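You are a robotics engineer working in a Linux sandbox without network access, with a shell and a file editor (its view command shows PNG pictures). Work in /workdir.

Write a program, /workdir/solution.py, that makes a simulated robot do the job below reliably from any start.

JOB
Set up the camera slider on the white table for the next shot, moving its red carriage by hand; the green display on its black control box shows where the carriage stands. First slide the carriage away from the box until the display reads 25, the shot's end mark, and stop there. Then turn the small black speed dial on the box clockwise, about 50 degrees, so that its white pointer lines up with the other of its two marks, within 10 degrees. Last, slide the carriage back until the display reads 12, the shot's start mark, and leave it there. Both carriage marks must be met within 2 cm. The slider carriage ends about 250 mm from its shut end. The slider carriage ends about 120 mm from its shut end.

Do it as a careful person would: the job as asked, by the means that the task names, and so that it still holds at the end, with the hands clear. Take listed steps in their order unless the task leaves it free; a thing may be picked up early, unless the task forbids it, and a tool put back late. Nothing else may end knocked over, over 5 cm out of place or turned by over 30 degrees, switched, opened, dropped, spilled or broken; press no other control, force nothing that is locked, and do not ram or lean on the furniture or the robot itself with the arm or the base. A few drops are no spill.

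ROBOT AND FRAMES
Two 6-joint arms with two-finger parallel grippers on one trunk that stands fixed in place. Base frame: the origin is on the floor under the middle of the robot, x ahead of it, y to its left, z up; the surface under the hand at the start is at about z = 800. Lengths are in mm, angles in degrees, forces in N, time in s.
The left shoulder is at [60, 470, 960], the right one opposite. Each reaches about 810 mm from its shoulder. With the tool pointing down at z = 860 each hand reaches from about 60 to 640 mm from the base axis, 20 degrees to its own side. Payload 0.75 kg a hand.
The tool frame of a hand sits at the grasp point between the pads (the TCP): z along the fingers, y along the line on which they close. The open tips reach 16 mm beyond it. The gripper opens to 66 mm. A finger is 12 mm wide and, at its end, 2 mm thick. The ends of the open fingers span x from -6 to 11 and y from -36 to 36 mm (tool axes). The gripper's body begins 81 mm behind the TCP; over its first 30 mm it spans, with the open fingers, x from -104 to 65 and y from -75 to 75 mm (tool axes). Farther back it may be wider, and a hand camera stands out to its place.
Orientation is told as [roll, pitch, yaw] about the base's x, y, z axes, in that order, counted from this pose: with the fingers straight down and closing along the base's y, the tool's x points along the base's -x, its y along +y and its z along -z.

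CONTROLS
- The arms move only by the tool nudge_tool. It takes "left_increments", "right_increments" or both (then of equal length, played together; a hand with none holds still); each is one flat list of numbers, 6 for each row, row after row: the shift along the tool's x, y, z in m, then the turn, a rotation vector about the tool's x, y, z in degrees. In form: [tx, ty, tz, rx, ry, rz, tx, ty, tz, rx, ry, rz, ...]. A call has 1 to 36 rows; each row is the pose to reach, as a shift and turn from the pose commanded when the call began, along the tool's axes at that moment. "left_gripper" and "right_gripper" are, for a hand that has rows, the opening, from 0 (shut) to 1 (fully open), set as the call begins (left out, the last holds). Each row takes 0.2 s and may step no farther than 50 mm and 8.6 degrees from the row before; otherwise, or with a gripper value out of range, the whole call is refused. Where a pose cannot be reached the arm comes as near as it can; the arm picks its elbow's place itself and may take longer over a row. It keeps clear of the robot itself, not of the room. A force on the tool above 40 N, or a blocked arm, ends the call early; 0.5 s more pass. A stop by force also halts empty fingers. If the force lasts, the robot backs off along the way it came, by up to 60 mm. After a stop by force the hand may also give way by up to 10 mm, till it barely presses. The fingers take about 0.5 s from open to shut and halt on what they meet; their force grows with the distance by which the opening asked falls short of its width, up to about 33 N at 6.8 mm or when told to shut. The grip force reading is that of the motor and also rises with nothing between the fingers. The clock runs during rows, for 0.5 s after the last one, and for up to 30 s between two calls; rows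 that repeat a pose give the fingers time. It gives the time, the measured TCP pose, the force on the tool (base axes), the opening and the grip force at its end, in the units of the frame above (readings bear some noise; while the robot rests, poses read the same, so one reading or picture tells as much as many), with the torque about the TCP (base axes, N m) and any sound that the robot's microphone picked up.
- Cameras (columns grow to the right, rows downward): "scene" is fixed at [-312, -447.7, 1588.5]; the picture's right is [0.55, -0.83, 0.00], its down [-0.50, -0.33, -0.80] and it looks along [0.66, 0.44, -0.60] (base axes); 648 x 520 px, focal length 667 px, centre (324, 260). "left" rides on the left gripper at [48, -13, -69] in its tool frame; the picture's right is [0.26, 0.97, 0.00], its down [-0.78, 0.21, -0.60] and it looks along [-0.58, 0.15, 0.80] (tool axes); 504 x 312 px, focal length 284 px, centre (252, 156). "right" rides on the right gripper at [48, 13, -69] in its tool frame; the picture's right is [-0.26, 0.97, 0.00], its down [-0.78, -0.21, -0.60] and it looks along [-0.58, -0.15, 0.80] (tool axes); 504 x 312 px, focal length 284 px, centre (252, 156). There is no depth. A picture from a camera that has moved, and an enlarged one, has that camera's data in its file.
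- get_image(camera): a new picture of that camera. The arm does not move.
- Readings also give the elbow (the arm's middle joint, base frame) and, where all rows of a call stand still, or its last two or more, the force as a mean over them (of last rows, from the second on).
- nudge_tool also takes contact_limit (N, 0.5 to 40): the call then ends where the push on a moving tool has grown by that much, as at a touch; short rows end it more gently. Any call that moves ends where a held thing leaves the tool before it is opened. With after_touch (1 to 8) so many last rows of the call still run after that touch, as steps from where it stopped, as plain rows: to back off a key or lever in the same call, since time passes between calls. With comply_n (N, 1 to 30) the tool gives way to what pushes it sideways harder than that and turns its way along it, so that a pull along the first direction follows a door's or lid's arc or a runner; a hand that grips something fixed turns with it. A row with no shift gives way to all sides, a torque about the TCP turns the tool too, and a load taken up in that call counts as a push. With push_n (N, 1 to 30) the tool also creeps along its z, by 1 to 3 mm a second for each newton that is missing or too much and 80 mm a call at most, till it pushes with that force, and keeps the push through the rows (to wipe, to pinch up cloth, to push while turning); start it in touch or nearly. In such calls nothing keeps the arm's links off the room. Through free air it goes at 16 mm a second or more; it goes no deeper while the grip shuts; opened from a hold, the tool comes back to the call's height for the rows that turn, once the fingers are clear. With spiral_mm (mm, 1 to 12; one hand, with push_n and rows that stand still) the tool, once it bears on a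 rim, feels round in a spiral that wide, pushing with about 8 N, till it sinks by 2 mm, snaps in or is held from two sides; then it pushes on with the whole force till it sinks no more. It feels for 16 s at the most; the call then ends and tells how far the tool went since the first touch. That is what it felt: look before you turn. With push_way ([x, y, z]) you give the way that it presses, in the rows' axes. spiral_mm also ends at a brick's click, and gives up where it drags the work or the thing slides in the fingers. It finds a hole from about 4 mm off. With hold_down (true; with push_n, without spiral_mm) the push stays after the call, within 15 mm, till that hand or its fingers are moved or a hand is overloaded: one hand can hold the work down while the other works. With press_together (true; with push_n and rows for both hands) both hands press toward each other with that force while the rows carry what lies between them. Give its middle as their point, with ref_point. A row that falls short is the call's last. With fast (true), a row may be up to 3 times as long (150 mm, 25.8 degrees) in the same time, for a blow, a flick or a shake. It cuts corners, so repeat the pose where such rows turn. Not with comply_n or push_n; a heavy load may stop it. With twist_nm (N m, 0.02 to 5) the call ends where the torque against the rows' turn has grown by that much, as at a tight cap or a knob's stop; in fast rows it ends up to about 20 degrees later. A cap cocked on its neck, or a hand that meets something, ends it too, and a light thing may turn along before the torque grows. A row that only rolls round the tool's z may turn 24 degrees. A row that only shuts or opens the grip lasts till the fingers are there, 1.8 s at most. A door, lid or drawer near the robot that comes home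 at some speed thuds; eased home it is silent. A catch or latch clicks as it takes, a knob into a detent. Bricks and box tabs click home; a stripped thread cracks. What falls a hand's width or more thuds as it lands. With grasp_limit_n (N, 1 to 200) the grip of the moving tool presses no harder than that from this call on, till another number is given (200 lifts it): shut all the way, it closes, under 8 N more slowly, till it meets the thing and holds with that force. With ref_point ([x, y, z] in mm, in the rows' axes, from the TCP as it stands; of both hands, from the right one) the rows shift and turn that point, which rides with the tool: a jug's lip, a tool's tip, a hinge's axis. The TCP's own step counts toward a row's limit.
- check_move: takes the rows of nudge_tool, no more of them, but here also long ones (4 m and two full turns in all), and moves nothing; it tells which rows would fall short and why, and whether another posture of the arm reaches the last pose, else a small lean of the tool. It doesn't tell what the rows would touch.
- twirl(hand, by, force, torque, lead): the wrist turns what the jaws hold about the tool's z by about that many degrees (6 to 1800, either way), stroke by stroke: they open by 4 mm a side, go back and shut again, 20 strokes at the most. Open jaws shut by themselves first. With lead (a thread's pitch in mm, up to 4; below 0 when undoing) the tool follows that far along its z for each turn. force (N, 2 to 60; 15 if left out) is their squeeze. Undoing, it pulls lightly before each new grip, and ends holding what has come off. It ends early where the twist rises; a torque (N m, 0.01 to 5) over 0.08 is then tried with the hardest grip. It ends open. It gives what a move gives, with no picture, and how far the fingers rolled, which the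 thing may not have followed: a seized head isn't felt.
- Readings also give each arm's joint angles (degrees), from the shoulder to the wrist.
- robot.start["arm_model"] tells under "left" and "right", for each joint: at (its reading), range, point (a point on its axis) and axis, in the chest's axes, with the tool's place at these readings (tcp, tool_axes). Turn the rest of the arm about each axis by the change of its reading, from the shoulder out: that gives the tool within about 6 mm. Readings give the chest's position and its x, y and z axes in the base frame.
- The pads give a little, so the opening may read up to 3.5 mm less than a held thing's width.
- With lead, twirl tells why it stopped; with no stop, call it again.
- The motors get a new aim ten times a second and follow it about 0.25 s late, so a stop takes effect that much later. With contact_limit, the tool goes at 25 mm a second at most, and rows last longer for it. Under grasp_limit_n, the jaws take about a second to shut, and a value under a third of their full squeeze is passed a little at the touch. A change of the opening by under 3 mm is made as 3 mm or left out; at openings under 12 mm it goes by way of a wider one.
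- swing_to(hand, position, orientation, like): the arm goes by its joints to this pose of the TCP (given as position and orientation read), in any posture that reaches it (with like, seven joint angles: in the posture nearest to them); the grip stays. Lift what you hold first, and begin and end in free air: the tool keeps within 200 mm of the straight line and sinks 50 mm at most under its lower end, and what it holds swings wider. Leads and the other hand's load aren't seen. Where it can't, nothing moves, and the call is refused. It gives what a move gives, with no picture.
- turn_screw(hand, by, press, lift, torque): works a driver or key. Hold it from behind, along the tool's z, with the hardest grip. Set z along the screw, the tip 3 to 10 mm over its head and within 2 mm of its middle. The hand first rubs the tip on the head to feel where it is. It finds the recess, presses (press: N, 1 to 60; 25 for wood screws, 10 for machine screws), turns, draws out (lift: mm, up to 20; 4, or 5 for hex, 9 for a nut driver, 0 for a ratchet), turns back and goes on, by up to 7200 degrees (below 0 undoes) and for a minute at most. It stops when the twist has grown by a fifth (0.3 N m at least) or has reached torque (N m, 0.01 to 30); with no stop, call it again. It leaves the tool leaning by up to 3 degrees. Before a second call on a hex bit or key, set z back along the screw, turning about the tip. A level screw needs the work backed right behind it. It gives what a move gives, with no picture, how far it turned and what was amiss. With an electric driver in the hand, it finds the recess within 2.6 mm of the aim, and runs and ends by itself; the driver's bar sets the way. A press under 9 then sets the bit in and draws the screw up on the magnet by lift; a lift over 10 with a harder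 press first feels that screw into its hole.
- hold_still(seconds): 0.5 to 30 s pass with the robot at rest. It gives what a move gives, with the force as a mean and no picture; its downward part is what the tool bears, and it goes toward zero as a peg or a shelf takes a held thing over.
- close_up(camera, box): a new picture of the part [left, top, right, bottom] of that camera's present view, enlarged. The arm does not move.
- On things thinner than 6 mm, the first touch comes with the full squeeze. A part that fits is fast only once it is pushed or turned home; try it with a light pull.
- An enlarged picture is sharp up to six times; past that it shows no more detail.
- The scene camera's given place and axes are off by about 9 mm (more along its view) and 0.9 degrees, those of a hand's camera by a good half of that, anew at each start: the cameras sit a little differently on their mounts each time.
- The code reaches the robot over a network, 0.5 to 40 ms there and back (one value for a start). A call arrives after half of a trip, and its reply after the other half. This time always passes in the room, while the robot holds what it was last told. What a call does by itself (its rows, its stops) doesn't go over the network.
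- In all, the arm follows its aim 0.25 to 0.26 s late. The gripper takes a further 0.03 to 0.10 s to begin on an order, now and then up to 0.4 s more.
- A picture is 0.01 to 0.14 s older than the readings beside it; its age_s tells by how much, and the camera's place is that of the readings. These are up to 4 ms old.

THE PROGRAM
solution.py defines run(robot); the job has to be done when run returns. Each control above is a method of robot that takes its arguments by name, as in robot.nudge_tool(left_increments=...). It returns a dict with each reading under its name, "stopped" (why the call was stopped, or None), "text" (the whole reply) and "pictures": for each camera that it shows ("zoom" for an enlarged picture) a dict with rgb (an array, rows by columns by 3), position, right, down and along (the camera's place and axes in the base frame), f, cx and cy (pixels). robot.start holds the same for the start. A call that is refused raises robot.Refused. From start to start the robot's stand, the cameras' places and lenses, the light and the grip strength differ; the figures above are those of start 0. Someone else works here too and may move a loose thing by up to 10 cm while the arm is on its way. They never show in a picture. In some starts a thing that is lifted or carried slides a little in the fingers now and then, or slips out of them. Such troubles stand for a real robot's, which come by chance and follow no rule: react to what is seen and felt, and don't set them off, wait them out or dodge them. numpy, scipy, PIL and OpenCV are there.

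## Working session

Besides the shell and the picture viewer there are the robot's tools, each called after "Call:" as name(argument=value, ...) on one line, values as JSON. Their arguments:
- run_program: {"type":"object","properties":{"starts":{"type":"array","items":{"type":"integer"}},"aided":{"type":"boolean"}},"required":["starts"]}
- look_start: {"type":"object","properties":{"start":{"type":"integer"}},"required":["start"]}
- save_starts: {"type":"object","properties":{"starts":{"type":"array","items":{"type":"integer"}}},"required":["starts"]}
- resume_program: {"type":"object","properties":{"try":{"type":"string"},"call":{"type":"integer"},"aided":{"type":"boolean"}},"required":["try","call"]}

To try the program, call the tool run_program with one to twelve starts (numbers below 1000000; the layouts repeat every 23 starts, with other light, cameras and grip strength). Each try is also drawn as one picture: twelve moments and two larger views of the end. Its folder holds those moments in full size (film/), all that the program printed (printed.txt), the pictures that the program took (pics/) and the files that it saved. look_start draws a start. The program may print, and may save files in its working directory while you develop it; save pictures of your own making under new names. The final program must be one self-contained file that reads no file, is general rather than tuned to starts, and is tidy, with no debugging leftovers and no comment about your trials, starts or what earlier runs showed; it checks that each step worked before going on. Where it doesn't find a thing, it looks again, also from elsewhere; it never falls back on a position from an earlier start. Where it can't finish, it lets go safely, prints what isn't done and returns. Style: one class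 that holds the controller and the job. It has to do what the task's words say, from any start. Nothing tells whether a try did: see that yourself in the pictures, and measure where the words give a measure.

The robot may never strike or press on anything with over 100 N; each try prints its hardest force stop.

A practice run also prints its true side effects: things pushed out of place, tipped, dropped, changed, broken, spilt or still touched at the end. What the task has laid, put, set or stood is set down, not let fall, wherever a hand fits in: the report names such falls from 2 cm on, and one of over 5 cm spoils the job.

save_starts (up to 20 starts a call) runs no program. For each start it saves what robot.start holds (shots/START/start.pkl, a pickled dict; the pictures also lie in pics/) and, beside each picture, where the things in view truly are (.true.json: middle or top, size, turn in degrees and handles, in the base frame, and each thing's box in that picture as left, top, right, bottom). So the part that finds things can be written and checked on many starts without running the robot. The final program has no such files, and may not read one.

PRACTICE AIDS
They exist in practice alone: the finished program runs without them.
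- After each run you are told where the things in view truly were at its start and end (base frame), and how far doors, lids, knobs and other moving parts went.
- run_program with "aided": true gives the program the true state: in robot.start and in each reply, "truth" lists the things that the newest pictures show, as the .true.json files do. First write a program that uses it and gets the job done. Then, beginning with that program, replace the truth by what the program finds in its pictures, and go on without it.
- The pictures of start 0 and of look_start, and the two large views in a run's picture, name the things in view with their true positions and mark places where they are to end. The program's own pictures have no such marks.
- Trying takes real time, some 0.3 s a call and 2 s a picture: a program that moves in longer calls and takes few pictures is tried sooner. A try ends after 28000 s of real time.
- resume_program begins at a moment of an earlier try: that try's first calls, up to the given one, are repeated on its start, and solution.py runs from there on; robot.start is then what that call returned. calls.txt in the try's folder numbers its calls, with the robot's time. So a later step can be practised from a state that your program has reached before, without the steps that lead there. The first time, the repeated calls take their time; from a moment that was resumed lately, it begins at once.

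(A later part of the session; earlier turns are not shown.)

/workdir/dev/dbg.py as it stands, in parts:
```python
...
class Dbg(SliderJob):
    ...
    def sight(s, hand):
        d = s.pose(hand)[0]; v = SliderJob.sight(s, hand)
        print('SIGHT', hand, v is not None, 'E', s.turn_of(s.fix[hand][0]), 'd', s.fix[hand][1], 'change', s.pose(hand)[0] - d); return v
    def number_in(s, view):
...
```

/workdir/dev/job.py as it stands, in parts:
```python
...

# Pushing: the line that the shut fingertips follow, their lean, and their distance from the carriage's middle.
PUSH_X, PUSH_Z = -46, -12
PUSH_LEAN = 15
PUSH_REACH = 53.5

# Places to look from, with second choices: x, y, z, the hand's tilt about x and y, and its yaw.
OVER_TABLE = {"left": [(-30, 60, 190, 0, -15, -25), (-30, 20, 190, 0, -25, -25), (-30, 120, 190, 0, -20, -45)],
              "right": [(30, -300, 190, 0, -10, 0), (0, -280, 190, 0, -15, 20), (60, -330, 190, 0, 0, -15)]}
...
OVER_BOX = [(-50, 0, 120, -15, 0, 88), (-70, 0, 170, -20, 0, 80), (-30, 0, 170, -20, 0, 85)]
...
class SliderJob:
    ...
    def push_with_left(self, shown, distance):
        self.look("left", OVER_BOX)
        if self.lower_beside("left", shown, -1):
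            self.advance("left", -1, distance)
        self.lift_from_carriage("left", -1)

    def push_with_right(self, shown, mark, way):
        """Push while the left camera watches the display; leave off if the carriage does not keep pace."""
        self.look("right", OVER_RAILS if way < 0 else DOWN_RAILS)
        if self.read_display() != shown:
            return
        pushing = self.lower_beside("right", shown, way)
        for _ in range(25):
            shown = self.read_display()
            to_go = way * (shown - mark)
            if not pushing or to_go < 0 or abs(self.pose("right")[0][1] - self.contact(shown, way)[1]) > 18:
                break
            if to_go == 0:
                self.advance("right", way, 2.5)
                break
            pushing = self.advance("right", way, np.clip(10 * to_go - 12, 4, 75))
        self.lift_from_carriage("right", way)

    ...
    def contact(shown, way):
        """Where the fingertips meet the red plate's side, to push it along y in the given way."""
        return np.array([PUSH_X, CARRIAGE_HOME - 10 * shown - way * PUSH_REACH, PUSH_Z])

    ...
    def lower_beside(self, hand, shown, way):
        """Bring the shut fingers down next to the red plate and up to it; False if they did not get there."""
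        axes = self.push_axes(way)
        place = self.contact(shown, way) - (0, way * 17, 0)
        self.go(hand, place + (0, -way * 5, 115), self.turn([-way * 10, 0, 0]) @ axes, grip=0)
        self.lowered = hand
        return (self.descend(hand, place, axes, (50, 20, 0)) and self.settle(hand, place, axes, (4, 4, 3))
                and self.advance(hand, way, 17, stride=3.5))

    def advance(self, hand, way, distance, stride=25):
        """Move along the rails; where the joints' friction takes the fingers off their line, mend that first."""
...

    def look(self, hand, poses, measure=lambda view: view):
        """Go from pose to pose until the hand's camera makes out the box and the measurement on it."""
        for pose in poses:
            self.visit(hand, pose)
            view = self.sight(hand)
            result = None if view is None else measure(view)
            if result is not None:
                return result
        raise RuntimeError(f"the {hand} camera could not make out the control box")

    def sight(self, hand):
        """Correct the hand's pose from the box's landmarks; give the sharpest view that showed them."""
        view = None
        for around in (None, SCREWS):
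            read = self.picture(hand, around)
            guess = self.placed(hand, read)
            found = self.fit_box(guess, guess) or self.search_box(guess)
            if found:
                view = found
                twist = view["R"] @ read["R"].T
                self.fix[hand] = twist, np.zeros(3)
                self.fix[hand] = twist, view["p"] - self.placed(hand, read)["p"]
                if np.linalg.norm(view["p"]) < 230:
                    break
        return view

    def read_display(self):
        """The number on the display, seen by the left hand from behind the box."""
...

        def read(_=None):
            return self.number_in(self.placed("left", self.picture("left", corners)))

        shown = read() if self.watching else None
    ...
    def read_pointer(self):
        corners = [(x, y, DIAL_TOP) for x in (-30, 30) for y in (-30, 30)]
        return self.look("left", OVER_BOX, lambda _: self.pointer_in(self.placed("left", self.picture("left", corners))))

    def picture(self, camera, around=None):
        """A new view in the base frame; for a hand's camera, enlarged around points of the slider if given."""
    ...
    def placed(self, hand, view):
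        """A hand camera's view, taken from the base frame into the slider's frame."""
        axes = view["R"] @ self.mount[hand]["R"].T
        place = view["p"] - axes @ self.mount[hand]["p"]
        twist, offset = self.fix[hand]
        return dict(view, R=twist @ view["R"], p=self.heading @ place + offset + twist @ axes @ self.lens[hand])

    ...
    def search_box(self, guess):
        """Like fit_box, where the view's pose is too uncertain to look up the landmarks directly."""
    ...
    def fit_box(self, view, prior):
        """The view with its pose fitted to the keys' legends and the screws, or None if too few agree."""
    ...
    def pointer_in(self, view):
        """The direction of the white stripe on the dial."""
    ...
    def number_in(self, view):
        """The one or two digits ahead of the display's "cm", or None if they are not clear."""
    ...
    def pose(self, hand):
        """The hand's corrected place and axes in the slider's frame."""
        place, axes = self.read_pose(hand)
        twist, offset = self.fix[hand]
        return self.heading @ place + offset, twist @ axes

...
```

```bash
cd /workdir; grep -v EXTRA runs/013_start3/dbg.txt | cut -c1-170 | sed -n 1,110p
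```

```text
  t1.6 r [  27.3 -302.8  189.2] [-0.1 -9.4  0.1] lag[2.7 2.8 0.8] F14 Mz0.03 el96 w66.1 g0.0 [40.0, 0.0] visit<calibrate<calibrate 
CAL right [ 2.3 -4.4 -2.6]
  t5.2 l [-31.2  62.2 188.9] [  6.9 -13.6 -25.9] lag[ 1.2 -2.2  1.1] F23 Mz-0.14 el60 w66.1 g0.1 [40.0, 0.0] visit<calibrate<calibrate 
CAL left [-1.5  0.2 -1.5]
  t8.2 l [-31.6 226.2 161.2] [  -0.6    1.  -100. ] lag[-3.4  3.9  8.8] F16 Mz0.08 el92 w66.1 g0.2 [40.0, 0.0] visit<look<read_display<slide_to 
     fit_box none 3 sight<sight<look<read_display<
SIGHT left True E [ 3.3  0.1 -1.4] d [-349.2    3.7 -860.3] change [ 4.1  5.1 -0.3]
NUMBER 4 40.0
  t11.5 r [ -65. -173.  160.] [-0.3  0.3 89.9] lag[ 0.  3. -0.] F17 Mz-0.01 el91 w66.1 g0.0 [40.0, 0.0] visit<look<push_with_right<slide_to 
     fit_box none 6 sight<sight<look<push_with_rig
SIGHT right True E [1.9 4.8 0.9] d [-359.8    0.1 -859. ] change [-6.5  1.5  1. ]
NUMBER 4 40.0
  t15.0 r [-45.8 -81.3 101.8] [ -4.5 -21.7  -3.7] lag[-0.2  1.8  1.2] F17 Mz0.17 el85 w0.0 g25.1 [40.0, 0.0] lower_beside<push_with_right<slide_to 
  t17.3 r [-44.9 -85.   39. ] [-15.2 -22.   -0. ] lag[-1.3  2.3  0.2] F17 Mz0.08 el83 w0.0 g25.0 [40.0, 0.0] step<<genexpr><descend<lower_beside<push 
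  t18.9 r [-44.9 -81.8  11.9] [-14.6 -22.3  -0.5] lag[-2.5 -0.4 -3.7] F7 Mz-0.19 el85 w0.0 g24.7 [40.0, 0.0] step<<genexpr><descend<lower_beside<push 
  t20.4 r [-46.6 -84.  -13.1] [-14.9 -21.9  -0.1] lag[-1.8 -1.  -2.6] F6 Mz-0.13 el87 w0.0 g24.9 [40.0, 0.0] step<<genexpr><descend<lower_beside<push 
  t21.3 r [-47.6 -86.9 -16. ] [-15.3 -21.9   0.3] lag[-0.2 -1.5  1.3] F7 Mz-0.13 el87 w0.0 g25.1 [40.0, 0.0] step<advance<lower_beside<push_with_righ 
  t22.3 r [-47.7 -87.6 -16.3] [-15.5 -21.8   0.5] lag[ 1.5 -1.2  5.7] F3 Mz0.01 el88 w0.0 g24.7 [40.0, 0.0] step<settle<advance<lower_beside<push_wi 
  t23.2 r [-47.7 -87.7 -16.4] [-15.4 -21.8   0.4] lag[ 3.3 -0.9 10. ] F8 Mz0.06 el88 w0.0 g24.9 [40.0, 0.0] step<settle<advance<lower_beside<push_wi 
  t24.1 r [-47.3 -87.8 -16. ] [-15.4 -21.9   0.2] lag[ 4.6 -0.5 14.1] F10 Mz-0.03 el88 w0.0 g24.8 [40.1, 0.0] step<settle<advance<lower_beside<push_wi 
  t25.1 r [-47.1 -87.9 -15.8] [-15.3 -21.8   0.1] lag[ 5.7  0.  17.8] F10 Mz0.17 el88 w0.0 g24.6 [40.1, 0.0] step<settle<advance<lower_beside<push_wi 
  t26.0 r [-44.1 -88.6 -12. ] [-15.3 -22.2   0.2] lag[ 3.9  1.3 17.9] F12 Mz-0.01 el88 w0.0 g24.2 [40.6, 0.0] step<settle<advance<lower_beside<push_wi 
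  t26.9 r [-43.4 -88.5  -9.1] [-14.9 -22.1  -0.2] lag[ 1.3 -0.9 14.9] F21 Mz-0.03 el88 w0.0 g24.7 [40.7, 0.0] step<advance<lower_beside<push_with_righ 
  t27.9 r [-44.7 -92.5  -8.7] [-14.4 -22.2  -0. ] lag[-0.  -2.5 11.7] F25 Mz-0.23 el89 w0.0 g25.0 [44.4, 0.0] step<advance<lower_beside<push_with_righ 
  t28.8 r [-44.4 -97.7  -8.9] [-14.4 -22.3   0.1] lag[-1.6 -2.3  8.5] F24 Mz-0.18 el91 w0.0 g24.8 [50.0, 0.0] step<advance<lower_beside<push_with_righ 
  t29.7 r [-45.6 -99.7  -9.8] [-14.6 -22.1  -0.1] lag[-2.  -3.6  6.3] F23 Mz-0.08 el91 w0.0 g25.3 [51.8, 0.0] step<advance<lower_beside<push_with_righ 
NUMBER 5 51.8
  t31.3 r [ -46.7 -124.8  -11.8] [-15.4 -21.8   0. ] lag[-1.3 -3.5  6.1] F21 Mz-0.17 el97 w0.0 g24.8 [77.0, 0.0] step<advance<push_with_right<slide_to 
  t32.8 r [ -46.9 -149.5  -12.5] [-15.  -21.7   0.1] lag[-0.4 -3.7  6.6] F20 Mz-0.07 el104 w0.0 g24.8 [101.8, 0.0] step<advance<push_with_right<slide_to 
  t34.4 r [ -46.6 -175.3  -12.6] [-15.4 -21.9  -0.1] lag[ 0.2 -3.1  7.1] F22 Mz-0.12 el109 w0.0 g24.9 [127.9, 0.0] step<advance<push_with_right<slide_to 
NUMBER 13 127.9
  t35.9 r [ -46.3 -201.   -12.5] [-14.7 -21.7  -0.3] lag[ 0.5 -2.4  7.7] F22 Mz-0.17 el115 w0.0 g24.9 [153.8, 0.0] step<advance<push_with_right<slide_to 
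  t37.5 r [ -45.8 -224.8  -12.4] [-15.1 -21.9   0.2] lag[ 0.2 -2.8  8. ] F23 Mz-0.18 el120 w0.0 g24.9 [177.5, 0.0] step<advance<push_with_right<slide_to 
  t39.0 r [ -46.4 -250.1   -9.8] [-14.9 -21.9  -0.2] lag[ 0.7 -3.1  5.8] F20 Mz-0.24 el125 w0.0 g24.5 [202.5, 0.0] step<advance<push_with_right<slide_to 
NUMBER 20 202.5
  t40.4 r [ -46.2 -268.4   -9.5] [-14.5 -22.2  -0.1] lag[ 0.9 -3.8  3.3] F19 Mz-0.21 el129 w0.0 g25.0 [220.7, 0.0] step<advance<push_with_right<slide_to 
  t41.7 r [ -45.4 -287.    -9.6] [-14.8 -22.1  -0. ] lag[ 0.2 -4.8  0.9] F19 Mz-0.24 el132 w0.0 g24.5 [239.5, 0.0] step<advance<push_with_right<slide_to 
NUMBER 24 239.5
  t42.7 r [ -45.7 -291.1  -10.7] [-14.7 -22.2   0.2] lag[-0.1 -4.7 -0.4] F10 Mz0.1 el133 w0.0 g25.6 [243.6, 0.0] step<advance<push_with_right<slide_to 
NUMBER 24 243.6
  t43.6 r [ -45.7 -293.4  -11.6] [-14.8 -22.1  -0.1] lag[-0.4 -6.4 -0.8] F15 Mz-0.16 el133 w0.0 g24.9 [245.9, 0.0] step<advance<push_with_right<slide_to 
NUMBER 25 245.9
  t45.2 r [ -45.6 -283.5    0.1] [-15.4 -22.   -0.9] lag[-0.4  3.7  1.5] F9 Mz0.19 el130 w0.0 g24.9 [247.1, 0.0] step<lift_from_carriage<push_with_right< 
  t46.9 r [ -45.9 -274.8   26.6] [-16.1 -21.5   0.4] lag[-0.1  5.1  8.4] F11 Mz0.2 el126 w0.0 g24.7 [247.1, 0.0] step<lift_from_carriage<push_with_right< 
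  t48.5 r [ -46.8 -276.7  128. ] [ -5.6 -21.2  -3.2] lag[ 1.1  3.3 10.4] F8 Mz0.13 el120 w0.0 g24.8 [247.1, 0.0] lift_from_carriage<push_with_right<slide 
NUMBER 25 247.1
  t51.9 l [-39.4 119.9 143.2] [ 3.9 -0.  -7.1] lag[-1.1 -2.4  1.7] F18 Mz-0.05 el76 w66.1 g0.1 [247.1, 0.0] visit<look<read_pointer<set_dial 
  t55.2 l [-48.2   0.4 121.3] [-1.2 14.8 87.8] lag[-1.8 -0.4 -1.3] F6 Mz-0.07 el72 w66.1 g0.0 [247.1, 0.0] visit<look<read_pointer<set_dial 
SIGHT left True E [ 3.5 -0.7 -2. ] d [-350.3    8.9 -866. ] change [-1.1  5.2 -5.7]
POINTER 25.064975339601325 0.0
  t57.0 l [-1.   0.2 53.3] [-0.4 -0.6 87.7] lag[ 1.  -0.2  1.7] F27 Mz-0.01 el46 w66.1 g0.1 [247.1, 0.0] turn_dial<set_dial 
SIGHT left True E [ 3.6 -0.5 -1.6] d [-350.9    9.3 -862.9] change [-0.6  0.4  3.1]
  t58.4 l [ 2.6  0.6 42.1] [-0.  -0.1 88.2] lag[-1.6 -0.7 -0.4] F7 Mz0.0 el48 w66.1 g0.0 [247.1, 0.0] step<<genexpr><descend<turn_dial<set_dia 
  t59.7 l [ 2.   1.4 21.8] [-0.1 -0.1 88.3] lag[-3.7 -2.1  2.8] F9 Mz0.01 el52 w66.1 g0.0 [247.1, 0.0] step<<genexpr><descend<turn_dial<set_dia 
  t60.6 l [ 0.7  0.5 17. ] [-0.1 -0.  88.1] lag[-4.4 -2.6  1.8] F8 Mz0.0 el53 w66.1 g0.1 [247.1, 0.0] step<<genexpr><descend<turn_dial<set_dia 
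  t61.6 l [-0.  -1.3 13.2] [-0.2  0.3 88. ] lag[-4.3 -1.3 -1.4] F7 Mz0.02 el53 w66.1 g0.0 [247.1, 0.0] step<<genexpr><descend<turn_dial<set_dia 
  t65.5 l [ 0.4 -0.7  9.8] [-0.1  0.3 87.8] lag[-4.8 -1.9  2. ] F18 Mz-0.08 el54 w21.6 g16.2 [247.1, 0.0] set_grip<turn_dial<set_dial 
  t68.5 l [-2.1  0.5  9.4] [ 0.2  0.  37.6] lag[-2.3 -3.1  2.4] F28 Mz0.19 el52 w21.6 g15.9 [247.1, 50.0] turn_dial<set_dial 
  t71.0 l [-2.  -0.5  9.3] [ 0.2  0.1 36.7] lag[-2.4 -2.1  2.5] F9 Mz-0.02 el52 w65.8 g0.1 [247.1, 50.0] set_grip<turn_dial<set_dial 
  t72.7 l [-1.8 -0.9 55.5] [ 0.5  0.1 36.5] lag[-0.5 -1.2  7. ] F22 Mz-0.05 el44 w65.8 g0.1 [247.1, 50.0] step<turn_dial<set_dial 
  t74.8 l [-48.2   1.6  98.7] [-0.2 12.5 87.7] lag[-1.8 -1.6 21.3] F23 Mz-0.12 el70 w65.8 g0.0 [247.1, 50.0] visit<look<read_pointer<set_dial 
SIGHT left True E [ 3.5 -0.7 -2.2] d [-350.5    9.3 -865.7] change [ 0.4  0.  -2.8]
POINTER -25.093145934423767 50.0
  t78.3 l [-39.5 112.8 128.6] [ 5.5  0.1 -5.7] lag[-2.8  2.2 15. ] F20 Mz0.07 el72 w65.8 g0.0 [247.1, 50.0] visit<look<read_display<slide_to 
  t81.6 l [-32.3 227.8 161.8] [ -0.5   1.2 -99.9] lag[-2.6  2.2  8.2] F14 Mz0.05 el92 w65.8 g0.0 [247.1, 50.0] visit<look<read_display<slide_to 
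SIGHT left True E [ 3.3  0.1 -1.6] d [-349.8    3.8 -860.5] change [ 0.7 -5.5  5.1]
NUMBER 25 247.1
  t85.1 r [ -66.5 -419.9  198.3] [ -0.2 -10.2  90.1] lag[ 1.5 -0.1  1.7] F12 Mz-0.1 el115 w65.8 g0.0 [247.1, 50.0] visit<look<push_with_right<slide_to 
     fit_box none 24 sight<sight<look<push_with_rig
     fit_box none 24 search_box<sight<sight<look<pu
     fit_box none 25 sight<sight<look<push_with_rig
SIGHT right True E [5.  1.9 1.7] d [-360.1   11.4 -857.5] change [-0.3 11.3  1.5]
NUMBER 25 247.1
  t88.5 r [ -45.2 -440.2  106.4] [ 5.4 -8.7  1.2] lag[-0.8 -0.3 -3.4] F6 Mz0.01 el131 w0.0 g24.9 [247.1, 50.0] lower_beside<push_with_right<slide_to 
  t91.0 r [ -43.8 -434.5   38.7] [14.5 -8.   0.2] lag[-3.  -1.3 -4.1] F7 Mz0.07 el140 w0.0 g24.8 [247.1, 50.0] step<<genexpr><descend<lower_beside<push 
  t92.5 r [ -45.7 -435.5    7. ] [15.3 -7.8 -0. ] lag[-3.2 -1.3 -3.1] F7 Mz0.05 el144 w0.0 g25.2 [247.1, 50.0] step<<genexpr><descend<lower_beside<push 
  t93.8 r [ -46.  -436.4  -11.5] [15.2 -7.9  0.2] lag[-3.2 -0.4 -3.6] F8 Mz0.14 el145 w0.0 g24.4 [247.1, 50.0] step<<genexpr><descend<lower_beside<push 
  t94.8 r [ -46.7 -433.5  -12.9] [14.8 -7.8 -0.3] lag[-2.5  0.1 -2.7] F7 Mz0.02 el146 w0.0 g24.9 [247.1, 50.0] step<advance<lower_beside<push_with_righ 
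  t95.7 r [ -46.4 -429.7  -12.9] [15.  -8.   0.3] lag[-2.1  0.2 -1.9] F5 Mz0.17 el146 w0.0 g25.1 [247.1, 50.0] step<advance<lower_beside<push_with_righ 
  t96.6 r [ -47.  -426.   -13.1] [15.1 -7.8  0.1] lag[-1.1 -0.  -0.8] F3 Mz0.0 el146 w0.0 g24.8 [247.1, 50.0] step<advance<lower_beside<push_with_righ 
  t97.6 r [ -46.  -423.2  -12.8] [15.1 -8.1  0.1] lag[-1.1  0.4  0. ] F7 Mz0.08 el146 w0.0 g24.6 [247.1, 50.0] step<advance<lower_beside<push_with_righ 
  t98.5 r [ -46.8 -418.3  -13.4] [15.1 -7.8  0.1] lag[-0.4 -0.7  1.4] F6 Mz0.04 el146 w0.0 g25.3 [247.1, 50.0] step<advance<lower_beside<push_with_righ 
NUMBER 25 247.1
  t100.1 r [ -48.  -397.3  -13.4] [14.6 -7.5 -0.2] lag[1.7 3.3 2.8] F9 Mz0.09 el145 w0.0 g25.3 [236.9, 50.0] step<advance<push_with_right<slide_to 
  t101.6 r [ -47.5 -368.7  -10.9] [14.7 -8.3  0.2] lag[3.3 3.6 1.7] F11 Mz0.15 el145 w0.0 g24.7 [209.5, 50.0] step<advance<push_with_right<slide_to 
  t103.2 r [ -45.3 -344.2  -10.8] [14.9 -8.4  0.3] lag[2.6 4.4 0.5] F16 Mz0.12 el143 w0.0 g24.7 [185.9, 50.0] step<advance<push_with_right<slide_to 
NUMBER 19 185.9
  t104.6 r [ -45.4 -324.3  -10.9] [15.1 -8.3 -0.3] lag[ 2.   3.9 -0.6] F15 Mz0.2 el142 w0.0 g25.0 [167.0, 50.0] step<advance<push_with_right<slide_to 
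  t106.0 r [ -45.7 -305.6  -11.8] [15.2 -7.9 -0.3] lag[ 1.7  4.  -0.9] F15 Mz0.14 el140 w0.0 g24.6 [148.8, 50.0] step<advance<push_with_right<slide_to 
  t107.3 r [ -45.1 -287.1  -12.3] [14.6 -7.8  0.6] lag[ 0.8  4.9 -0.6] F17 Mz0.12 el138 w0.0 g25.2 [130.9, 50.0] step<advance<push_with_right<slide_to 
NUMBER 13 130.9
  t108.3 r [ -44.9 -283.1  -12.2] [15.  -8.2  0.1] lag[-0.3  4.9 -0.4] F10 Mz0.34 el138 w0.0 g24.9 [127.3, 50.0] step<advance<push_with_right<slide_to 
NUMBER 13 127.3
  t109.2 r [ -45.3 -279.6  -12.1] [15.4 -8.1 -0.8] lag[-1.   5.4 -0.3] F14 Mz0.14 el138 w0.0 g25.4 [124.1, 50.0] step<advance<push_with_right<slide_to 
NUMBER 12 124.1
  t110.2 r [ -45.4 -276.8  -12.2] [15.  -8.  -0.2] lag[-1.6  5.2 -0.1] F13 Mz0.13 el137 w0.0 g24.7 [121.3, 50.0] step<advance<push_with_right<slide_to 
  t111.7 r [ -46.6 -290.9   -2.8] [14.8 -7.   0.3] lag[-0.4 -0.8  4.5] F14 Mz0.02 el137 w0.0 g24.9 [121.1, 50.0] step<lift_from_carriage<push_with_right< 
  t113.5 r [ -49.3 -297.7   29.2] [14.6 -7.5  0.2] lag[3.5 0.  8.1] F11 Mz-0.03 el136 w0.0 g25.3 [121.1, 50.0] step<lift_from_carriage<push_with_right< 
  t115.0 r [ -45.3 -296.5  129.6] [ 4.1 -7.2  1.4] lag[-0.1 -0.3  8.2] F9 Mz0.04 el117 w0.0 g25.7 [121.1, 50.0] lift_from_carriage<push_with_right<slide 
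NUMBER 12 121.1
Done: the dial is at its other mark and the display reads 12.
FMAX 28.4
```

```bash
cd /workdir; cp dev/job.py dev/job_v1.py; python - <<'E'
s=open('dev/job.py').read()
def rep(old,new):
    global s
    assert s.count(old)==1, old
    s=s.replace(old,new)
rep('''# Pushing: the line that the shut fingertips follow, their lean, and their distance from the carriage's middle.
PUSH_X, PUSH_Z = -46, -12
PUSH_LEAN = 15
PUSH_REACH = 53.5
''','''# Pushing: the line that the shut fingertips follow, their lean, and their distance from the carriage's middle.
# They come down a gap short of the carriage and cover a run-up in small steps, which takes up the joints' slack.
PUSH_X, PUSH_Z = -46, -12
PUSH_LEAN = 15
PUSH_REACH = 53.5
PUSH_GAP, RUN_UP = 27, 17
''')
rep('''            self.advance("left", -1, distance)
''','''            self.advance("left", -1, PUSH_GAP - RUN_UP + distance)
''')
rep('''            if not pushing or to_go < 0 or abs(self.pose("right")[0][1] - self.contact(shown, way)[1]) > 18:
                break
''','''            lead = way * (self.pose("right")[0] - self.contact(shown, way))[1]
            if not pushing or to_go < 0 or lead > 25:
                break
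''')
rep('''        place = self.contact(shown, way) - (0, way * 17, 0)
''','''        place = self.contact(shown, way) - (0, way * PUSH_GAP, 0)
''')
rep('''                and self.advance(hand, way, 17, stride=3.5))''','''                and self.advance(hand, way, RUN_UP, stride=3.5))''')
rep('''        """Bring the shut fingers down next to the red plate and up to it; False if they did not get there."""''',
    '''        """Bring the shut fingers down next to the red plate and toward it; False if they did not get there."""''')
rep('''        return self.look("left", OVER_BOX, lambda _: self.pointer_in(self.placed("left", self.picture("left", corners))))
''','''        return self.look("left", OVER_BOX, lambda: self.pointer_in(self.close_view(corners)))

    def close_view(self, corners):
        return self.placed("left", self.picture("left", corners))
''')
rep('''        def read(_=None):
            return self.number_in(self.placed("left", self.picture("left", corners)))
''','''        def read():
            return self.number_in(self.close_view(corners))
''')
rep('''    def look(self, hand, poses, measure=lambda view: view):''','''    def look(self, hand, poses, measure=lambda: True):''')
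rep('''            view = self.sight(hand)
            result = None if view is None else measure(view)
''','''            result = measure() if self.sight(hand) else None
''')
rep('''        """Correct the hand's pose from the box's landmarks; give the sharpest view that showed them."""
        view = None
''','''        """Correct the hand's pose from the box's landmarks, enlarged if they are far; False if they are not seen."""
        seen = False
''')
rep('''            found = self.fit_box(guess, guess) or self.search_box(guess)
            if found:
                view = found
''','''            view = self.fit_box(guess, guess) or self.search_box(guess)
            if view:
                seen = True
''')
rep('''                    break
        return view
''','''                    break
        return seen
''')
open('dev/job.py','w').write(s)
d=open('dev/dbg.py').read()
d=d.replace("v is not None, 'E'","v, 'E'")
open('dev/dbg.py','w').write(d)
E
awk 'length>120' dev/job.py; cat dev/job.py dev/dbg.py > solution.py; python -c "import ast;ast.parse(open('solution.py').read())"
```

```text
(no output)
```

Call:
run_program(starts=[3,7,11,14,16,17,18,19,20,22,23,24], aided=true)

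```text
start 3: the program ran to its end; ended at 117 s after 103 calls; force stops 0; side effects: none; picture: runs/014_start3/film.png
truly, at the start (base frame, mm): slider carriage middle [329.0, -160.0, 870.0], slid to 40.0 (shut 0.0, open 600.0); camera slider speed dial middle [355.0, -5.0, 871.0], turned to 0.0 degrees (shut 0.0, open 50.0); camera slider stop key middle [280.0, -5.0, 867.0], slid to -0.0 (shut 0.0, open 3.0); camera slider start end key middle [280.0, 110.0, 867.0], slid to -0.0 (shut 0.0, open 3.0)
truly, at the end (base frame, mm): slider carriage middle [329.0, -239.0, 870.0], slid to 118.9 (shut 0.0, open 600.0); camera slider speed dial middle [355.0, -5.0, 871.0], turned to 50.0 degrees (shut 0.0, open 50.0); camera slider start end key middle [280.0, 110.0, 867.0], slid to -0.0 (shut 0.0, open 3.0); camera slider far end key middle [280.0, 55.0, 867.0], slid to -0.0 (shut 0.0, open 3.0); camera slider stop key middle [280.0, -5.0, 867.0], slid to -0.0 (shut 0.0, open 3.0); product turntable speed dial middle [465.0, -685.0, 861.0], turned to 0.0 degrees (shut 0.0, open 100.0)
truly, parts that move: slider carriage slides from 0 (shut) to 600 (open) mm: 40 at the start, 40 to 251.5 on the way, 118.9 at the end; camera slider speed dial turns from 0 (shut) to 50 (open) degrees: 0 at the start, 0 to 50 on the way, 50 at the end; camera slider stop key slides from 0 (shut) to 3 (open) mm: -0 at the start, -0 to -0 on the way, -0 at the end; camera slider start end key slides from 0 (shut) to 3 (open) mm: -0 at the start, -0 to -0 on the way, -0 at the end; camera slider far end key slides from 0 (shut) to 3 (open) mm: -0 at the start, -0 to -0 on the way, -0 at the end; product turntable speed dial turns from 0 (shut) to 100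 (open) degrees: 0 at the start, 0 to 0 on the way, 0 at the end
Done: the dial is at its other mark and the display reads 12.
FMAX 26.6

start 7: the program ran to its end; ended at 146 s after 122 calls; force stops 0; side effects: none; picture: runs/014_start7/film.png
truly, at the start (base frame, mm): slider carriage middle [329.0, -60.0, 870.0], slid to 40.0 (shut 0.0, open 600.0); camera slider speed dial middle [355.0, 95.0, 871.0], turned to 0.0 degrees (shut 0.0, open 50.0); camera slider stop key middle [280.0, 95.0, 867.0], slid to -0.0 (shut 0.0, open 3.0); camera slider far end key middle [280.0, 155.0, 867.0], slid to -0.0 (shut 0.0, open 3.0); camera slider start end key middle [280.0, 210.0, 867.0], slid to -0.0 (shut 0.0, open 3.0)
truly, at the end (base frame, mm): slider carriage middle [329.0, -138.0, 870.0], slid to 117.9 (shut 0.0, open 600.0); camera slider speed dial middle [355.0, 95.0, 871.0], turned to 50.0 degrees (shut 0.0, open 50.0); camera slider start end key middle [280.0, 210.0, 867.0], slid to -0.0 (shut 0.0, open 3.0); camera slider far end key middle [280.0, 155.0, 867.0], slid to -0.0 (shut 0.0, open 3.0); camera slider stop key middle [280.0, 95.0, 867.0], slid to -0.0 (shut 0.0, open 3.0)
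truly, parts that move: slider carriage slides from 0 (shut) to 600 (open) mm: 40 at the start, 40 to 249.5 on the way, 117.9 at the end; camera slider speed dial turns from 0 (shut) to 50 (open) degrees: 0 at the start, 0 to 50 on the way, 50 at the end; camera slider stop key slides from 0 (shut) to 3 (open) mm: -0 at the start, -0 to -0 on the way, -0 at the end; camera slider far end key slides from 0 (shut) to 3 (open) mm: -0 at the start, -0 to -0 on the way, -0 at the end; camera slider start end key slides from 0 (shut) to 3 (open) mm: -0 at the start, -0 to -0 on the way, -0 at the end
Done: the dial is at its other mark and the display reads 12.
FMAX 28.7

start 11: the program ran to its end; ended at 114 s after 98 calls; force stops 0; side effects: none; picture: runs/014_start11/film.png
truly, at the start (base frame, mm): slider carriage middle [329.0, -110.0, 870.0], slid to 40.0 (shut 0.0, open 600.0); camera slider speed dial middle [355.0, 45.0, 871.0], turned to 0.0 degrees (shut 0.0, open 50.0); camera slider stop key middle [280.0, 45.0, 867.0], slid to -0.0 (shut 0.0, open 3.0); camera slider far end key middle [280.0, 105.0, 867.0], slid to -0.0 (shut 0.0, open 3.0); camera slider start end key middle [280.0, 160.0, 867.0], slid to -0.0 (shut 0.0, open 3.0)
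truly, at the end (base frame, mm): slider carriage middle [329.0, -189.0, 870.0], slid to 119.3 (shut 0.0, open 600.0); camera slider speed dial middle [355.0, 45.0, 871.0], turned to 50.0 degrees (shut 0.0, open 50.0); camera slider start end key middle [280.0, 160.0, 867.0], slid to -0.0 (shut 0.0, open 3.0); camera slider far end key middle [280.0, 105.0, 867.0], slid to -0.0 (shut 0.0, open 3.0); camera slider stop key middle [280.0, 45.0, 867.0], slid to -0.0 (shut 0.0, open 3.0)
truly, parts that move: slider carriage slides from 0 (shut) to 600 (open) mm: 40 at the start, 40 to 251.2 on the way, 119.3 at the end; camera slider speed dial turns from 0 (shut) to 50 (open) degrees: 0 at the start, 0 to 50 on the way, 50 at the end; camera slider stop key slides from 0 (shut) to 3 (open) mm: -0 at the start, -0 to -0 on the way, -0 at the end; camera slider far end key slides from 0 (shut) to 3 (open) mm: -0 at the start, -0 to -0 on the way, -0 at the end; camera slider start end key slides from 0 (shut) to 3 (open) mm: -0 at the start, -0 to -0 on the way, -0 at the end
Done: the dial is at its other mark and the display reads 12.
FMAX 27.5

start 14: the program ran to its end; ended at 113 s after 97 calls; force stops 0; side effects: none; picture: runs/014_start14/film.png
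truly, at the start (base frame, mm): slider carriage middle [329.0, -110.0, 870.0], slid to 40.0 (shut 0.0, open 600.0); camera slider speed dial middle [355.0, 45.0, 871.0], turned to 0.0 degrees (shut 0.0, open 50.0); camera slider stop key middle [280.0, 45.0, 867.0], slid to -0.0 (shut 0.0, open 3.0); camera slider far end key middle [280.0, 105.0, 867.0], slid to -0.0 (shut 0.0, open 3.0); camera slider start end key middle [280.0, 160.0, 867.0], slid to -0.0 (shut 0.0, open 3.0); product turntable speed dial middle [465.0, -635.0, 861.0], turned to 0.0 degrees (shut 0.0, open 100.0)
truly, at the end (base frame, mm): slider carriage middle [329.0, -192.0, 870.0], slid to 122.4 (shut 0.0, open 600.0); camera slider speed dial middle [355.0, 45.0, 871.0], turned to 50.0 degrees (shut 0.0, open 50.0); camera slider start end key middle [280.0, 160.0, 867.0], slid to -0.0 (shut 0.0, open 3.0); camera slider far end key middle [280.0, 105.0, 867.0], slid to -0.0 (shut 0.0, open 3.0); camera slider stop key middle [280.0, 45.0, 867.0], slid to -0.0 (shut 0.0, open 3.0)
truly, parts that move: slider carriage slides from 0 (shut) to 600 (open) mm: 40 at the start, 40 to 247.7 on the way, 122.4 at the end; camera slider speed dial turns from 0 (shut) to 50 (open) degrees: 0 at the start, 0 to 50 on the way, 50 at the end; camera slider stop key slides from 0 (shut) to 3 (open) mm: -0 at the start, -0 to -0 on the way, -0 at the end; camera slider far end key slides from 0 (shut) to 3 (open) mm: -0 at the start, -0 to -0 on the way, -0 at the end; camera slider start end key slides from 0 (shut) to 3 (open) mm: -0 at the start, -0 to -0 on the way, -0 at the end; product turntable speed dial turns from 0 (shut) to 100 (open) degrees: 0 at the start, 0 to 0 on the way, 0 at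 the end
Done: the dial is at its other mark and the display reads 12.
FMAX 27.0

start 16: the program ran to its end; ended at 115 s after 104 calls; force stops 0; side effects: none; picture: runs/014_start16/film.png
truly, at the start (base frame, mm): slider carriage middle [329.0, -110.0, 870.0], slid to 40.0 (shut 0.0, open 600.0); camera slider speed dial middle [355.0, 45.0, 871.0], turned to 0.0 degrees (shut 0.0, open 50.0); camera slider start end key middle [280.0, 160.0, 867.0], slid to -0.0 (shut 0.0, open 3.0); product turntable speed dial middle [465.0, -635.0, 861.0], turned to 0.0 degrees (shut 0.0, open 100.0); camera slider stop key middle [280.0, 45.0, 867.0], slid to -0.0 (shut 0.0, open 3.0); camera slider far end key middle [280.0, 105.0, 867.0], slid to -0.0 (shut 0.0, open 3.0)
truly, at the end (base frame, mm): slider carriage middle [329.0, -193.0, 870.0], slid to 122.6 (shut 0.0, open 600.0); camera slider speed dial middle [355.0, 45.0, 871.0], turned to 50.0 degrees (shut 0.0, open 50.0); camera slider start end key middle [280.0, 160.0, 867.0], slid to -0.0 (shut 0.0, open 3.0); camera slider far end key middle [280.0, 105.0, 867.0], slid to -0.0 (shut 0.0, open 3.0); camera slider stop key middle [280.0, 45.0, 867.0], slid to -0.0 (shut 0.0, open 3.0)
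truly, parts that move: slider carriage slides from 0 (shut) to 600 (open) mm: 40 at the start, 40 to 252.7 on the way, 122.6 at the end; camera slider speed dial turns from 0 (shut) to 50 (open) degrees: 0 at the start, 0 to 50 on the way, 50 at the end; camera slider start end key slides from 0 (shut) to 3 (open) mm: -0 at the start, -0 to -0 on the way, -0 at the end; product turntable speed dial turns from 0 (shut) to 100 (open) degrees: 0 at the start, 0 to 0 on the way, 0 at the end; camera slider stop key slides from 0 (shut) to 3 (open) mm: -0 at the start, -0 to -0 on the way, -0 at the end; camera slider far end key slides from 0 (shut) to 3 (open) mm: -0 at the start, -0 to -0 on the way, -0 at the end
Done: the dial is at its other mark and the display reads 12.
FMAX 25.9

start 17: the program ran to its end; ended at 147 s after 125 calls; force stops 0; side effects: none; picture: runs/014_start17/film.png
truly, at the start (base frame, mm): slider carriage middle [329.0, -60.0, 870.0], slid to 40.0 (shut 0.0, open 600.0); camera slider speed dial middle [355.0, 95.0, 871.0], turned to 0.0 degrees (shut 0.0, open 50.0); camera slider stop key middle [280.0, 95.0, 867.0], slid to -0.0 (shut 0.0, open 3.0); camera slider far end key middle [280.0, 155.0, 867.0], slid to -0.0 (shut 0.0, open 3.0); camera slider start end key middle [280.0, 210.0, 867.0], slid to -0.0 (shut 0.0, open 3.0); product turntable speed dial middle [465.0, -585.0, 861.0], turned to 0.0 degrees (shut 0.0, open 100.0)
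truly, at the end (base frame, mm): slider carriage middle [329.0, -140.0, 870.0], slid to 120.3 (shut 0.0, open 600.0); camera slider speed dial middle [355.0, 95.0, 871.0], turned to 50.0 degrees (shut 0.0, open 50.0); camera slider start end key middle [280.0, 210.0, 867.0], slid to -0.0 (shut 0.0, open 3.0); camera slider far end key middle [280.0, 155.0, 867.0], slid to -0.0 (shut 0.0, open 3.0); camera slider stop key middle [280.0, 95.0, 867.0], slid to -0.0 (shut 0.0, open 3.0); product turntable speed dial middle [465.0, -585.0, 861.0], turned to 0.0 degrees (shut 0.0, open 100.0)
truly, parts that move: slider carriage slides from 0 (shut) to 600 (open) mm: 40 at the start, 40 to 252.6 on the way, 120.3 at the end; camera slider speed dial turns from 0 (shut) to 50 (open) degrees: 0 at the start, 0 to 50 on the way, 50 at the end; camera slider stop key slides from 0 (shut) to 3 (open) mm: -0 at the start, -0 to -0 on the way, -0 at the end; camera slider far end key slides from 0 (shut) to 3 (open) mm: -0 at the start, -0 to -0 on the way, -0 at the end; camera slider start end key slides from 0 (shut) to 3 (open) mm: -0 at the start, -0 to -0 on the way, -0 at the end; product turntable speed dial turns from 0 (shut) to 100 (open) degrees: 0 at the start, 0 to 0 on the way, 0 at the end
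Done: the dial is at its other mark and the display reads 12.
FMAX 27.3

start 18: the program ran to its end; ended at 114 s after 101 calls; force stops 0; side effects: none; picture: runs/014_start18/film.png
truly, at the start (base frame, mm): slider carriage middle [329.0, -110.0, 870.0], slid to 40.0 (shut 0.0, open 600.0); camera slider speed dial middle [355.0, 45.0, 871.0], turned to 0.0 degrees (shut 0.0, open 50.0); camera slider stop key middle [280.0, 45.0, 867.0], slid to -0.0 (shut 0.0, open 3.0); camera slider far end key middle [280.0, 105.0, 867.0], slid to -0.0 (shut 0.0, open 3.0); camera slider start end key middle [280.0, 160.0, 867.0], slid to -0.0 (shut 0.0, open 3.0)
truly, at the end (base frame, mm): slider carriage middle [329.0, -191.0, 870.0], slid to 120.9 (shut 0.0, open 600.0); camera slider speed dial middle [355.0, 45.0, 871.0], turned to 50.0 degrees (shut 0.0, open 50.0); camera slider start end key middle [280.0, 160.0, 867.0], slid to -0.0 (shut 0.0, open 3.0); camera slider far end key middle [280.0, 105.0, 867.0], slid to -0.0 (shut 0.0, open 3.0); camera slider stop key middle [280.0, 45.0, 867.0], slid to -0.0 (shut 0.0, open 3.0)
truly, parts that move: slider carriage slides from 0 (shut) to 600 (open) mm: 40 at the start, 40 to 250.2 on the way, 120.9 at the end; camera slider speed dial turns from 0 (shut) to 50 (open) degrees: 0 at the start, 0 to 50 on the way, 50 at the end; camera slider stop key slides from 0 (shut) to 3 (open) mm: -0 at the start, -0 to -0 on the way, -0 at the end; camera slider far end key slides from 0 (shut) to 3 (open) mm: -0 at the start, -0 to -0 on the way, -0 at the end; camera slider start end key slides from 0 (shut) to 3 (open) mm: -0 at the start, -0 to -0 on the way, -0 at the end; product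 turntable speed dial turns from 0 (shut) to 100 (open) degrees: 0 at the start, 0 to 0 on the way, 0 at the end
Done: the dial is at its other mark and the display reads 12.
FMAX 24.1

start 19: the program ran to its end; ended at 116 s after 100 calls; force stops 0; side effects: none; picture: runs/014_start19/film.png
truly, at the start (base frame, mm): slider carriage middle [329.0, -110.0, 870.0], slid to 40.0 (shut 0.0, open 600.0); camera slider speed dial middle [355.0, 45.0, 871.0], turned to 0.0 degrees (shut 0.0, open 50.0); camera slider start end key middle [280.0, 160.0, 867.0], slid to -0.0 (shut 0.0, open 3.0); camera slider stop key middle [280.0, 45.0, 867.0], slid to -0.0 (shut 0.0, open 3.0)
truly, at the end (base frame, mm): slider carriage middle [329.0, -190.0, 870.0], slid to 120.1 (shut 0.0, open 600.0); camera slider speed dial middle [355.0, 45.0, 871.0], turned to 50.0 degrees (shut 0.0, open 50.0); camera slider start end key middle [280.0, 160.0, 867.0], slid to -0.0 (shut 0.0, open 3.0); camera slider far end key middle [280.0, 105.0, 867.0], slid to -0.0 (shut 0.0, open 3.0); camera slider stop key middle [280.0, 45.0, 867.0], slid to -0.0 (shut 0.0, open 3.0)
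truly, parts that move: slider carriage slides from 0 (shut) to 600 (open) mm: 40 at the start, 40 to 250.6 on the way, 120.1 at the end; camera slider speed dial turns from 0 (shut) to 50 (open) degrees: 0 at the start, 0 to 50 on the way, 50 at the end; camera slider start end key slides from 0 (shut) to 3 (open) mm: -0 at the start, -0 to -0 on the way, -0 at the end; camera slider stop key slides from 0 (shut) to 3 (open) mm: -0 at the start, -0 to -0 on the way, -0 at the end; camera slider far end key slides from 0 (shut) to 3 (open) mm: -0 at the start, -0 to -0 on the way, -0 at the end
Done: the dial is at its other mark and the display reads 12.
FMAX 25.7

start 20: the program ran to its end; ended at 113 s after 100 calls; force stops 0; side effects: none; picture: runs/014_start20/film.png
truly, at the start (base frame, mm): slider carriage middle [329.0, -110.0, 870.0], slid to 40.0 (shut 0.0, open 600.0); camera slider speed dial middle [355.0, 45.0, 871.0], turned to 0.0 degrees (shut 0.0, open 50.0); camera slider stop key middle [280.0, 45.0, 867.0], slid to -0.0 (shut 0.0, open 3.0); camera slider far end key middle [280.0, 105.0, 867.0], slid to -0.0 (shut 0.0, open 3.0); camera slider start end key middle [280.0, 160.0, 867.0], slid to -0.0 (shut 0.0, open 3.0); product turntable speed dial middle [465.0, -635.0, 861.0], turned to 0.0 degrees (shut 0.0, open 100.0)
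truly, at the end (base frame, mm): slider carriage middle [329.0, -190.0, 870.0], slid to 119.7 (shut 0.0, open 600.0); camera slider speed dial middle [355.0, 45.0, 871.0], turned to 50.0 degrees (shut 0.0, open 50.0); camera slider start end key middle [280.0, 160.0, 867.0], slid to -0.0 (shut 0.0, open 3.0); camera slider far end key middle [280.0, 105.0, 867.0], slid to -0.0 (shut 0.0, open 3.0); camera slider stop key middle [280.0, 45.0, 867.0], slid to -0.0 (shut 0.0, open 3.0)
truly, parts that move: slider carriage slides from 0 (shut) to 600 (open) mm: 40 at the start, 40 to 251 on the way, 119.7 at the end; camera slider speed dial turns from 0 (shut) to 50 (open) degrees: 0 at the start, 0 to 50 on the way, 50 at the end; camera slider stop key slides from 0 (shut) to 3 (open) mm: -0 at the start, -0 to -0 on the way, -0 at the end; camera slider far end key slides from 0 (shut) to 3 (open) mm: -0 at the start, -0 to -0 on the way, -0 at the end; camera slider start end key slides from 0 (shut) to 3 (open) mm: -0 at the start, -0 to -0 on the way, -0 at the end; product turntable speed dial turns from 0 (shut) to 100 (open) degrees: 0 at the start, 0 to 0 on the way, 0 at the end
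Done: the dial is at its other mark and the display reads 12.
FMAX 27.4

start 22: the program ran to its end; ended at 113 s after 97 calls; force stops 0; side effects: none; picture: runs/014_start22/film.png
truly, at the start (base frame, mm): slider carriage middle [329.0, -110.0, 870.0], slid to 40.0 (shut 0.0, open 600.0); camera slider speed dial middle [355.0, 45.0, 871.0], turned to 0.0 degrees (shut 0.0, open 50.0); camera slider stop key middle [280.0, 45.0, 867.0], slid to -0.0 (shut 0.0, open 3.0); camera slider far end key middle [280.0, 105.0, 867.0], slid to -0.0 (shut 0.0, open 3.0); camera slider start end key middle [280.0, 160.0, 867.0], slid to -0.0 (shut 0.0, open 3.0)
truly, at the end (base frame, mm): slider carriage middle [329.0, -190.0, 870.0], slid to 120.1 (shut 0.0, open 600.0); camera slider speed dial middle [355.0, 45.0, 871.0], turned to 50.0 degrees (shut 0.0, open 50.0); camera slider start end key middle [280.0, 160.0, 867.0], slid to -0.0 (shut 0.0, open 3.0); camera slider far end key middle [280.0, 105.0, 867.0], slid to -0.0 (shut 0.0, open 3.0); camera slider stop key middle [280.0, 45.0, 867.0], slid to -0.0 (shut 0.0, open 3.0)
truly, parts that move: slider carriage slides from 0 (shut) to 600 (open) mm: 40 at the start, 40 to 248.3 on the way, 120.1 at the end; camera slider speed dial turns from 0 (shut) to 50 (open) degrees: 0 at the start, 0 to 50 on the way, 50 at the end; camera slider stop key slides from 0 (shut) to 3 (open) mm: -0 at the start, -0 to -0 on the way, -0 at the end; camera slider far end key slides from 0 (shut) to 3 (open) mm: -0 at the start, -0 to -0 on the way, -0 at the end; camera slider start end key slides from 0 (shut) to 3 (open) mm: -0 at the start, -0 to -0 on the way, -0 at the end; product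 turntable speed dial turns from 0 (shut) to 100 (open) degrees: 0 at the start, 0 to 0 on the way, 0 at the end
Done: the dial is at its other mark and the display reads 12.
FMAX 24.6

start 23: the program ran to its end; ended at 115 s after 102 calls; force stops 1, the hardest at 40 N; side effects: none; picture: runs/014_start23/film.png
truly, at the start (base frame, mm): slider carriage middle [329.0, -160.0, 870.0], slid to 40.0 (shut 0.0, open 600.0); camera slider speed dial middle [355.0, -5.0, 871.0], turned to 0.0 degrees (shut 0.0, open 50.0)
truly, at the end (base frame, mm): slider carriage middle [329.0, -239.0, 870.0], slid to 118.9 (shut 0.0, open 600.0); camera slider speed dial middle [355.0, -5.0, 871.0], turned to 50.0 degrees (shut 0.0, open 50.0); camera slider start end key middle [280.0, 110.0, 867.0], slid to -0.0 (shut 0.0, open 3.0); camera slider far end key middle [280.0, 55.0, 867.0], slid to -0.0 (shut 0.0, open 3.0); camera slider stop key middle [280.0, -5.0, 867.0], slid to -0.0 (shut 0.0, open 3.0)
truly, parts that move: slider carriage slides from 0 (shut) to 600 (open) mm: 40 at the start, 40 to 250.9 on the way, 118.9 at the end; camera slider speed dial turns from 0 (shut) to 50 (open) degrees: 0 at the start, 0 to 50 on the way, 50 at the end; camera slider stop key slides from 0 (shut) to 3 (open) mm: -0 at the start, -0 to -0 on the way, -0 at the end; camera slider far end key slides from 0 (shut) to 3 (open) mm: -0 at the start, -0 to -0 on the way, -0 at the end; camera slider start end key slides from 0 (shut) to 3 (open) mm: -0 at the start, -0 to -0 on the way, -0 at the end
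Done: the dial is at its other mark and the display reads 12.
FMAX 36.3

start 24: the program ran to its end; ended at 145 s after 123 calls; force stops 0; side effects: none; picture: runs/014_start24/film.png
truly, at the start (base frame, mm): slider carriage middle [329.0, -60.0, 870.0], slid to 40.0 (shut 0.0, open 600.0); camera slider speed dial middle [355.0, 95.0, 871.0], turned to 0.0 degrees (shut 0.0, open 50.0); camera slider stop key middle [280.0, 95.0, 867.0], slid to -0.0 (shut 0.0, open 3.0); camera slider far end key middle [280.0, 155.0, 867.0], slid to -0.0 (shut 0.0, open 3.0); camera slider start end key middle [280.0, 210.0, 867.0], slid to -0.0 (shut 0.0, open 3.0)
truly, at the end (base frame, mm): slider carriage middle [329.0, -136.0, 870.0], slid to 116.3 (shut 0.0, open 600.0); camera slider speed dial middle [355.0, 95.0, 871.0], turned to 50.0 degrees (shut 0.0, open 50.0); camera slider start end key middle [280.0, 210.0, 867.0], slid to -0.0 (shut 0.0, open 3.0); camera slider far end key middle [280.0, 155.0, 867.0], slid to -0.0 (shut 0.0, open 3.0); camera slider stop key middle [280.0, 95.0, 867.0], slid to -0.0 (shut 0.0, open 3.0)
truly, parts that move: slider carriage slides from 0 (shut) to 600 (open) mm: 40 at the start, 40 to 252.3 on the way, 116.3 at the end; camera slider speed dial turns from 0 (shut) to 50 (open) degrees: 0 at the start, 0 to 50 on the way, 50 at the end; camera slider stop key slides from 0 (shut) to 3 (open) mm: -0 at the start, -0 to -0 on the way, -0 at the end; camera slider far end key slides from 0 (shut) to 3 (open) mm: -0 at the start, -0 to -0 on the way, -0 at the end; camera slider start end key slides from 0 (shut) to 3 (open) mm: -0 at the start, -0 to -0 on the way, -0 at the end
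Done: the dial is at its other mark and the display reads 12.
FMAX 28.0
```

```bash
cd /workdir; grep -n -B6 -A8 "NOT DONE" runs/014_start23/dbg.txt | cut -c1-330; echo; grep -l "NOT DONE" runs/014_start*/dbg.txt; grep -h "EXTRA" runs/014_start*/dbg.txt | sed 's/[0-9.]\+/N/g' | sort | uniq -c | sort -rn | cut -c1-250 | head
```

```text
53-SIGHT left True E [-1.8  1.4 -3.9] d [-359.3   -0.1 -857.5] change [-0.5 -1.2 -0.1]
54-  t58.6 l [ 0.4  0.1 28.8] [ 0.5 -0.8 87.7] lag[ 0.  -1.1 14.3] F28 Mz-0.02 el42 w66.0 g0.1 [250.9, 0.0] step<<genexpr><descend<turn_dial<set_dia 
55-  t59.5 l [-0.1  1.6 18.7] [ 0.6 -1.  88. ] lag[ 0.1 -2.7 20.6] F33 Mz-0.03 el44 w66.0 g0.1 [250.9, 0.0] step<<genexpr><descend<turn_dial<set_dia 
56-  t60.4 l [ 1.   1.3 12.6] [-0.1 -0.2 88.5] lag[-0.9 -4.  24.1] F35 Mz-0.02 el46 w66.0 g0.1 [250.9, 0.0] step<<genexpr><descend<turn_dial<set_dia 
57-  t61.3 l [-0.5  0.  10.6] [-0.1  0.  88.2] lag[-0.5 -4.  23.5] F34 Mz0.07 el47 w66.0 g0.1 [250.9, 0.0] step<<genexpr><descend<turn_dial<set_dia 
58-  t65.0 l [-1.3  0.1 10.7] [-0.1  0.1 88. ] lag[ 0.3 -4.1 23.4] F12 Mz-0.01 el47 w21.5 g18.3 [250.9, 0.0] set_grip<turn_dial<set_dial 
59:  t68.2 l [-4.1  1.4 11. ] [ 0.3  0.3 37.4] lag[0. 0. 0.] F3 Mz-0.05 el46 w21.5 g18.3 [250.9, 50.0] turn_dial<set_dial NOT DONE stopped in row 12 (left hand): the force on the tool passed its limit at 40 N (the readings are from after the stop); the commanded pose is now the measured one
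60-     EXTRA ['heard: click', 'stops so far: 1, the hardest at 40 N', 'stopped in row 12 (left hand): the force on the tool passed its limit at 40 N (the readings are from after the stop); the commanded pose is now the measured one']
61-  t70.5 l [-4.1  1.3 11. ] [ 0.3  0.3 37.4] lag[0.  0.1 0. ] F3 Mz0.01 el46 w66.0 g0.0 [250.9, 50.0] set_grip<turn_dial<set_dial 
62-     EXTRA ['stops so far: 1, the hardest at 40 N']
63-  t72.2 l [-1.2 -1.  66.1] [-0.2  0.4 37.4] lag[ 1.2  1.1 -6.1] F36 Mz0.03 el34 w66.0 g0.1 [250.9, 50.0] step<turn_dial<set_dial 
64-     EXTRA ['stops so far: 1, the hardest at 40 N']
65-  t74.3 l [-47.8   1.7 111.2] [-0.3 13.9 87.9] lag[-2.2 -1.7  8.8] F27 Mz-0.09 el66 w66.0 g0.0 [250.9, 50.0] visit<look<read_pointer<set_dial 
66-     EXTRA ['stops so far: 1, the hardest at 40 N']
67-SIGHT left True E [-1.5  0.3 -3.5] d [-358.2    0.5 -857.2] change [1.1 0.6 0.3]

runs/014_start23/dbg.txt
     28      EXTRA ['stops so far: N, the hardest at N N']
     11      EXTRA ['heard: click']
      1      EXTRA ['heard: click', 'stops so far: N, the hardest at N N', 'stopped in row N (left hand): the force on the tool passed its limit at N N (the readings are from after the stop); the commanded pose is now the measured one']
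```

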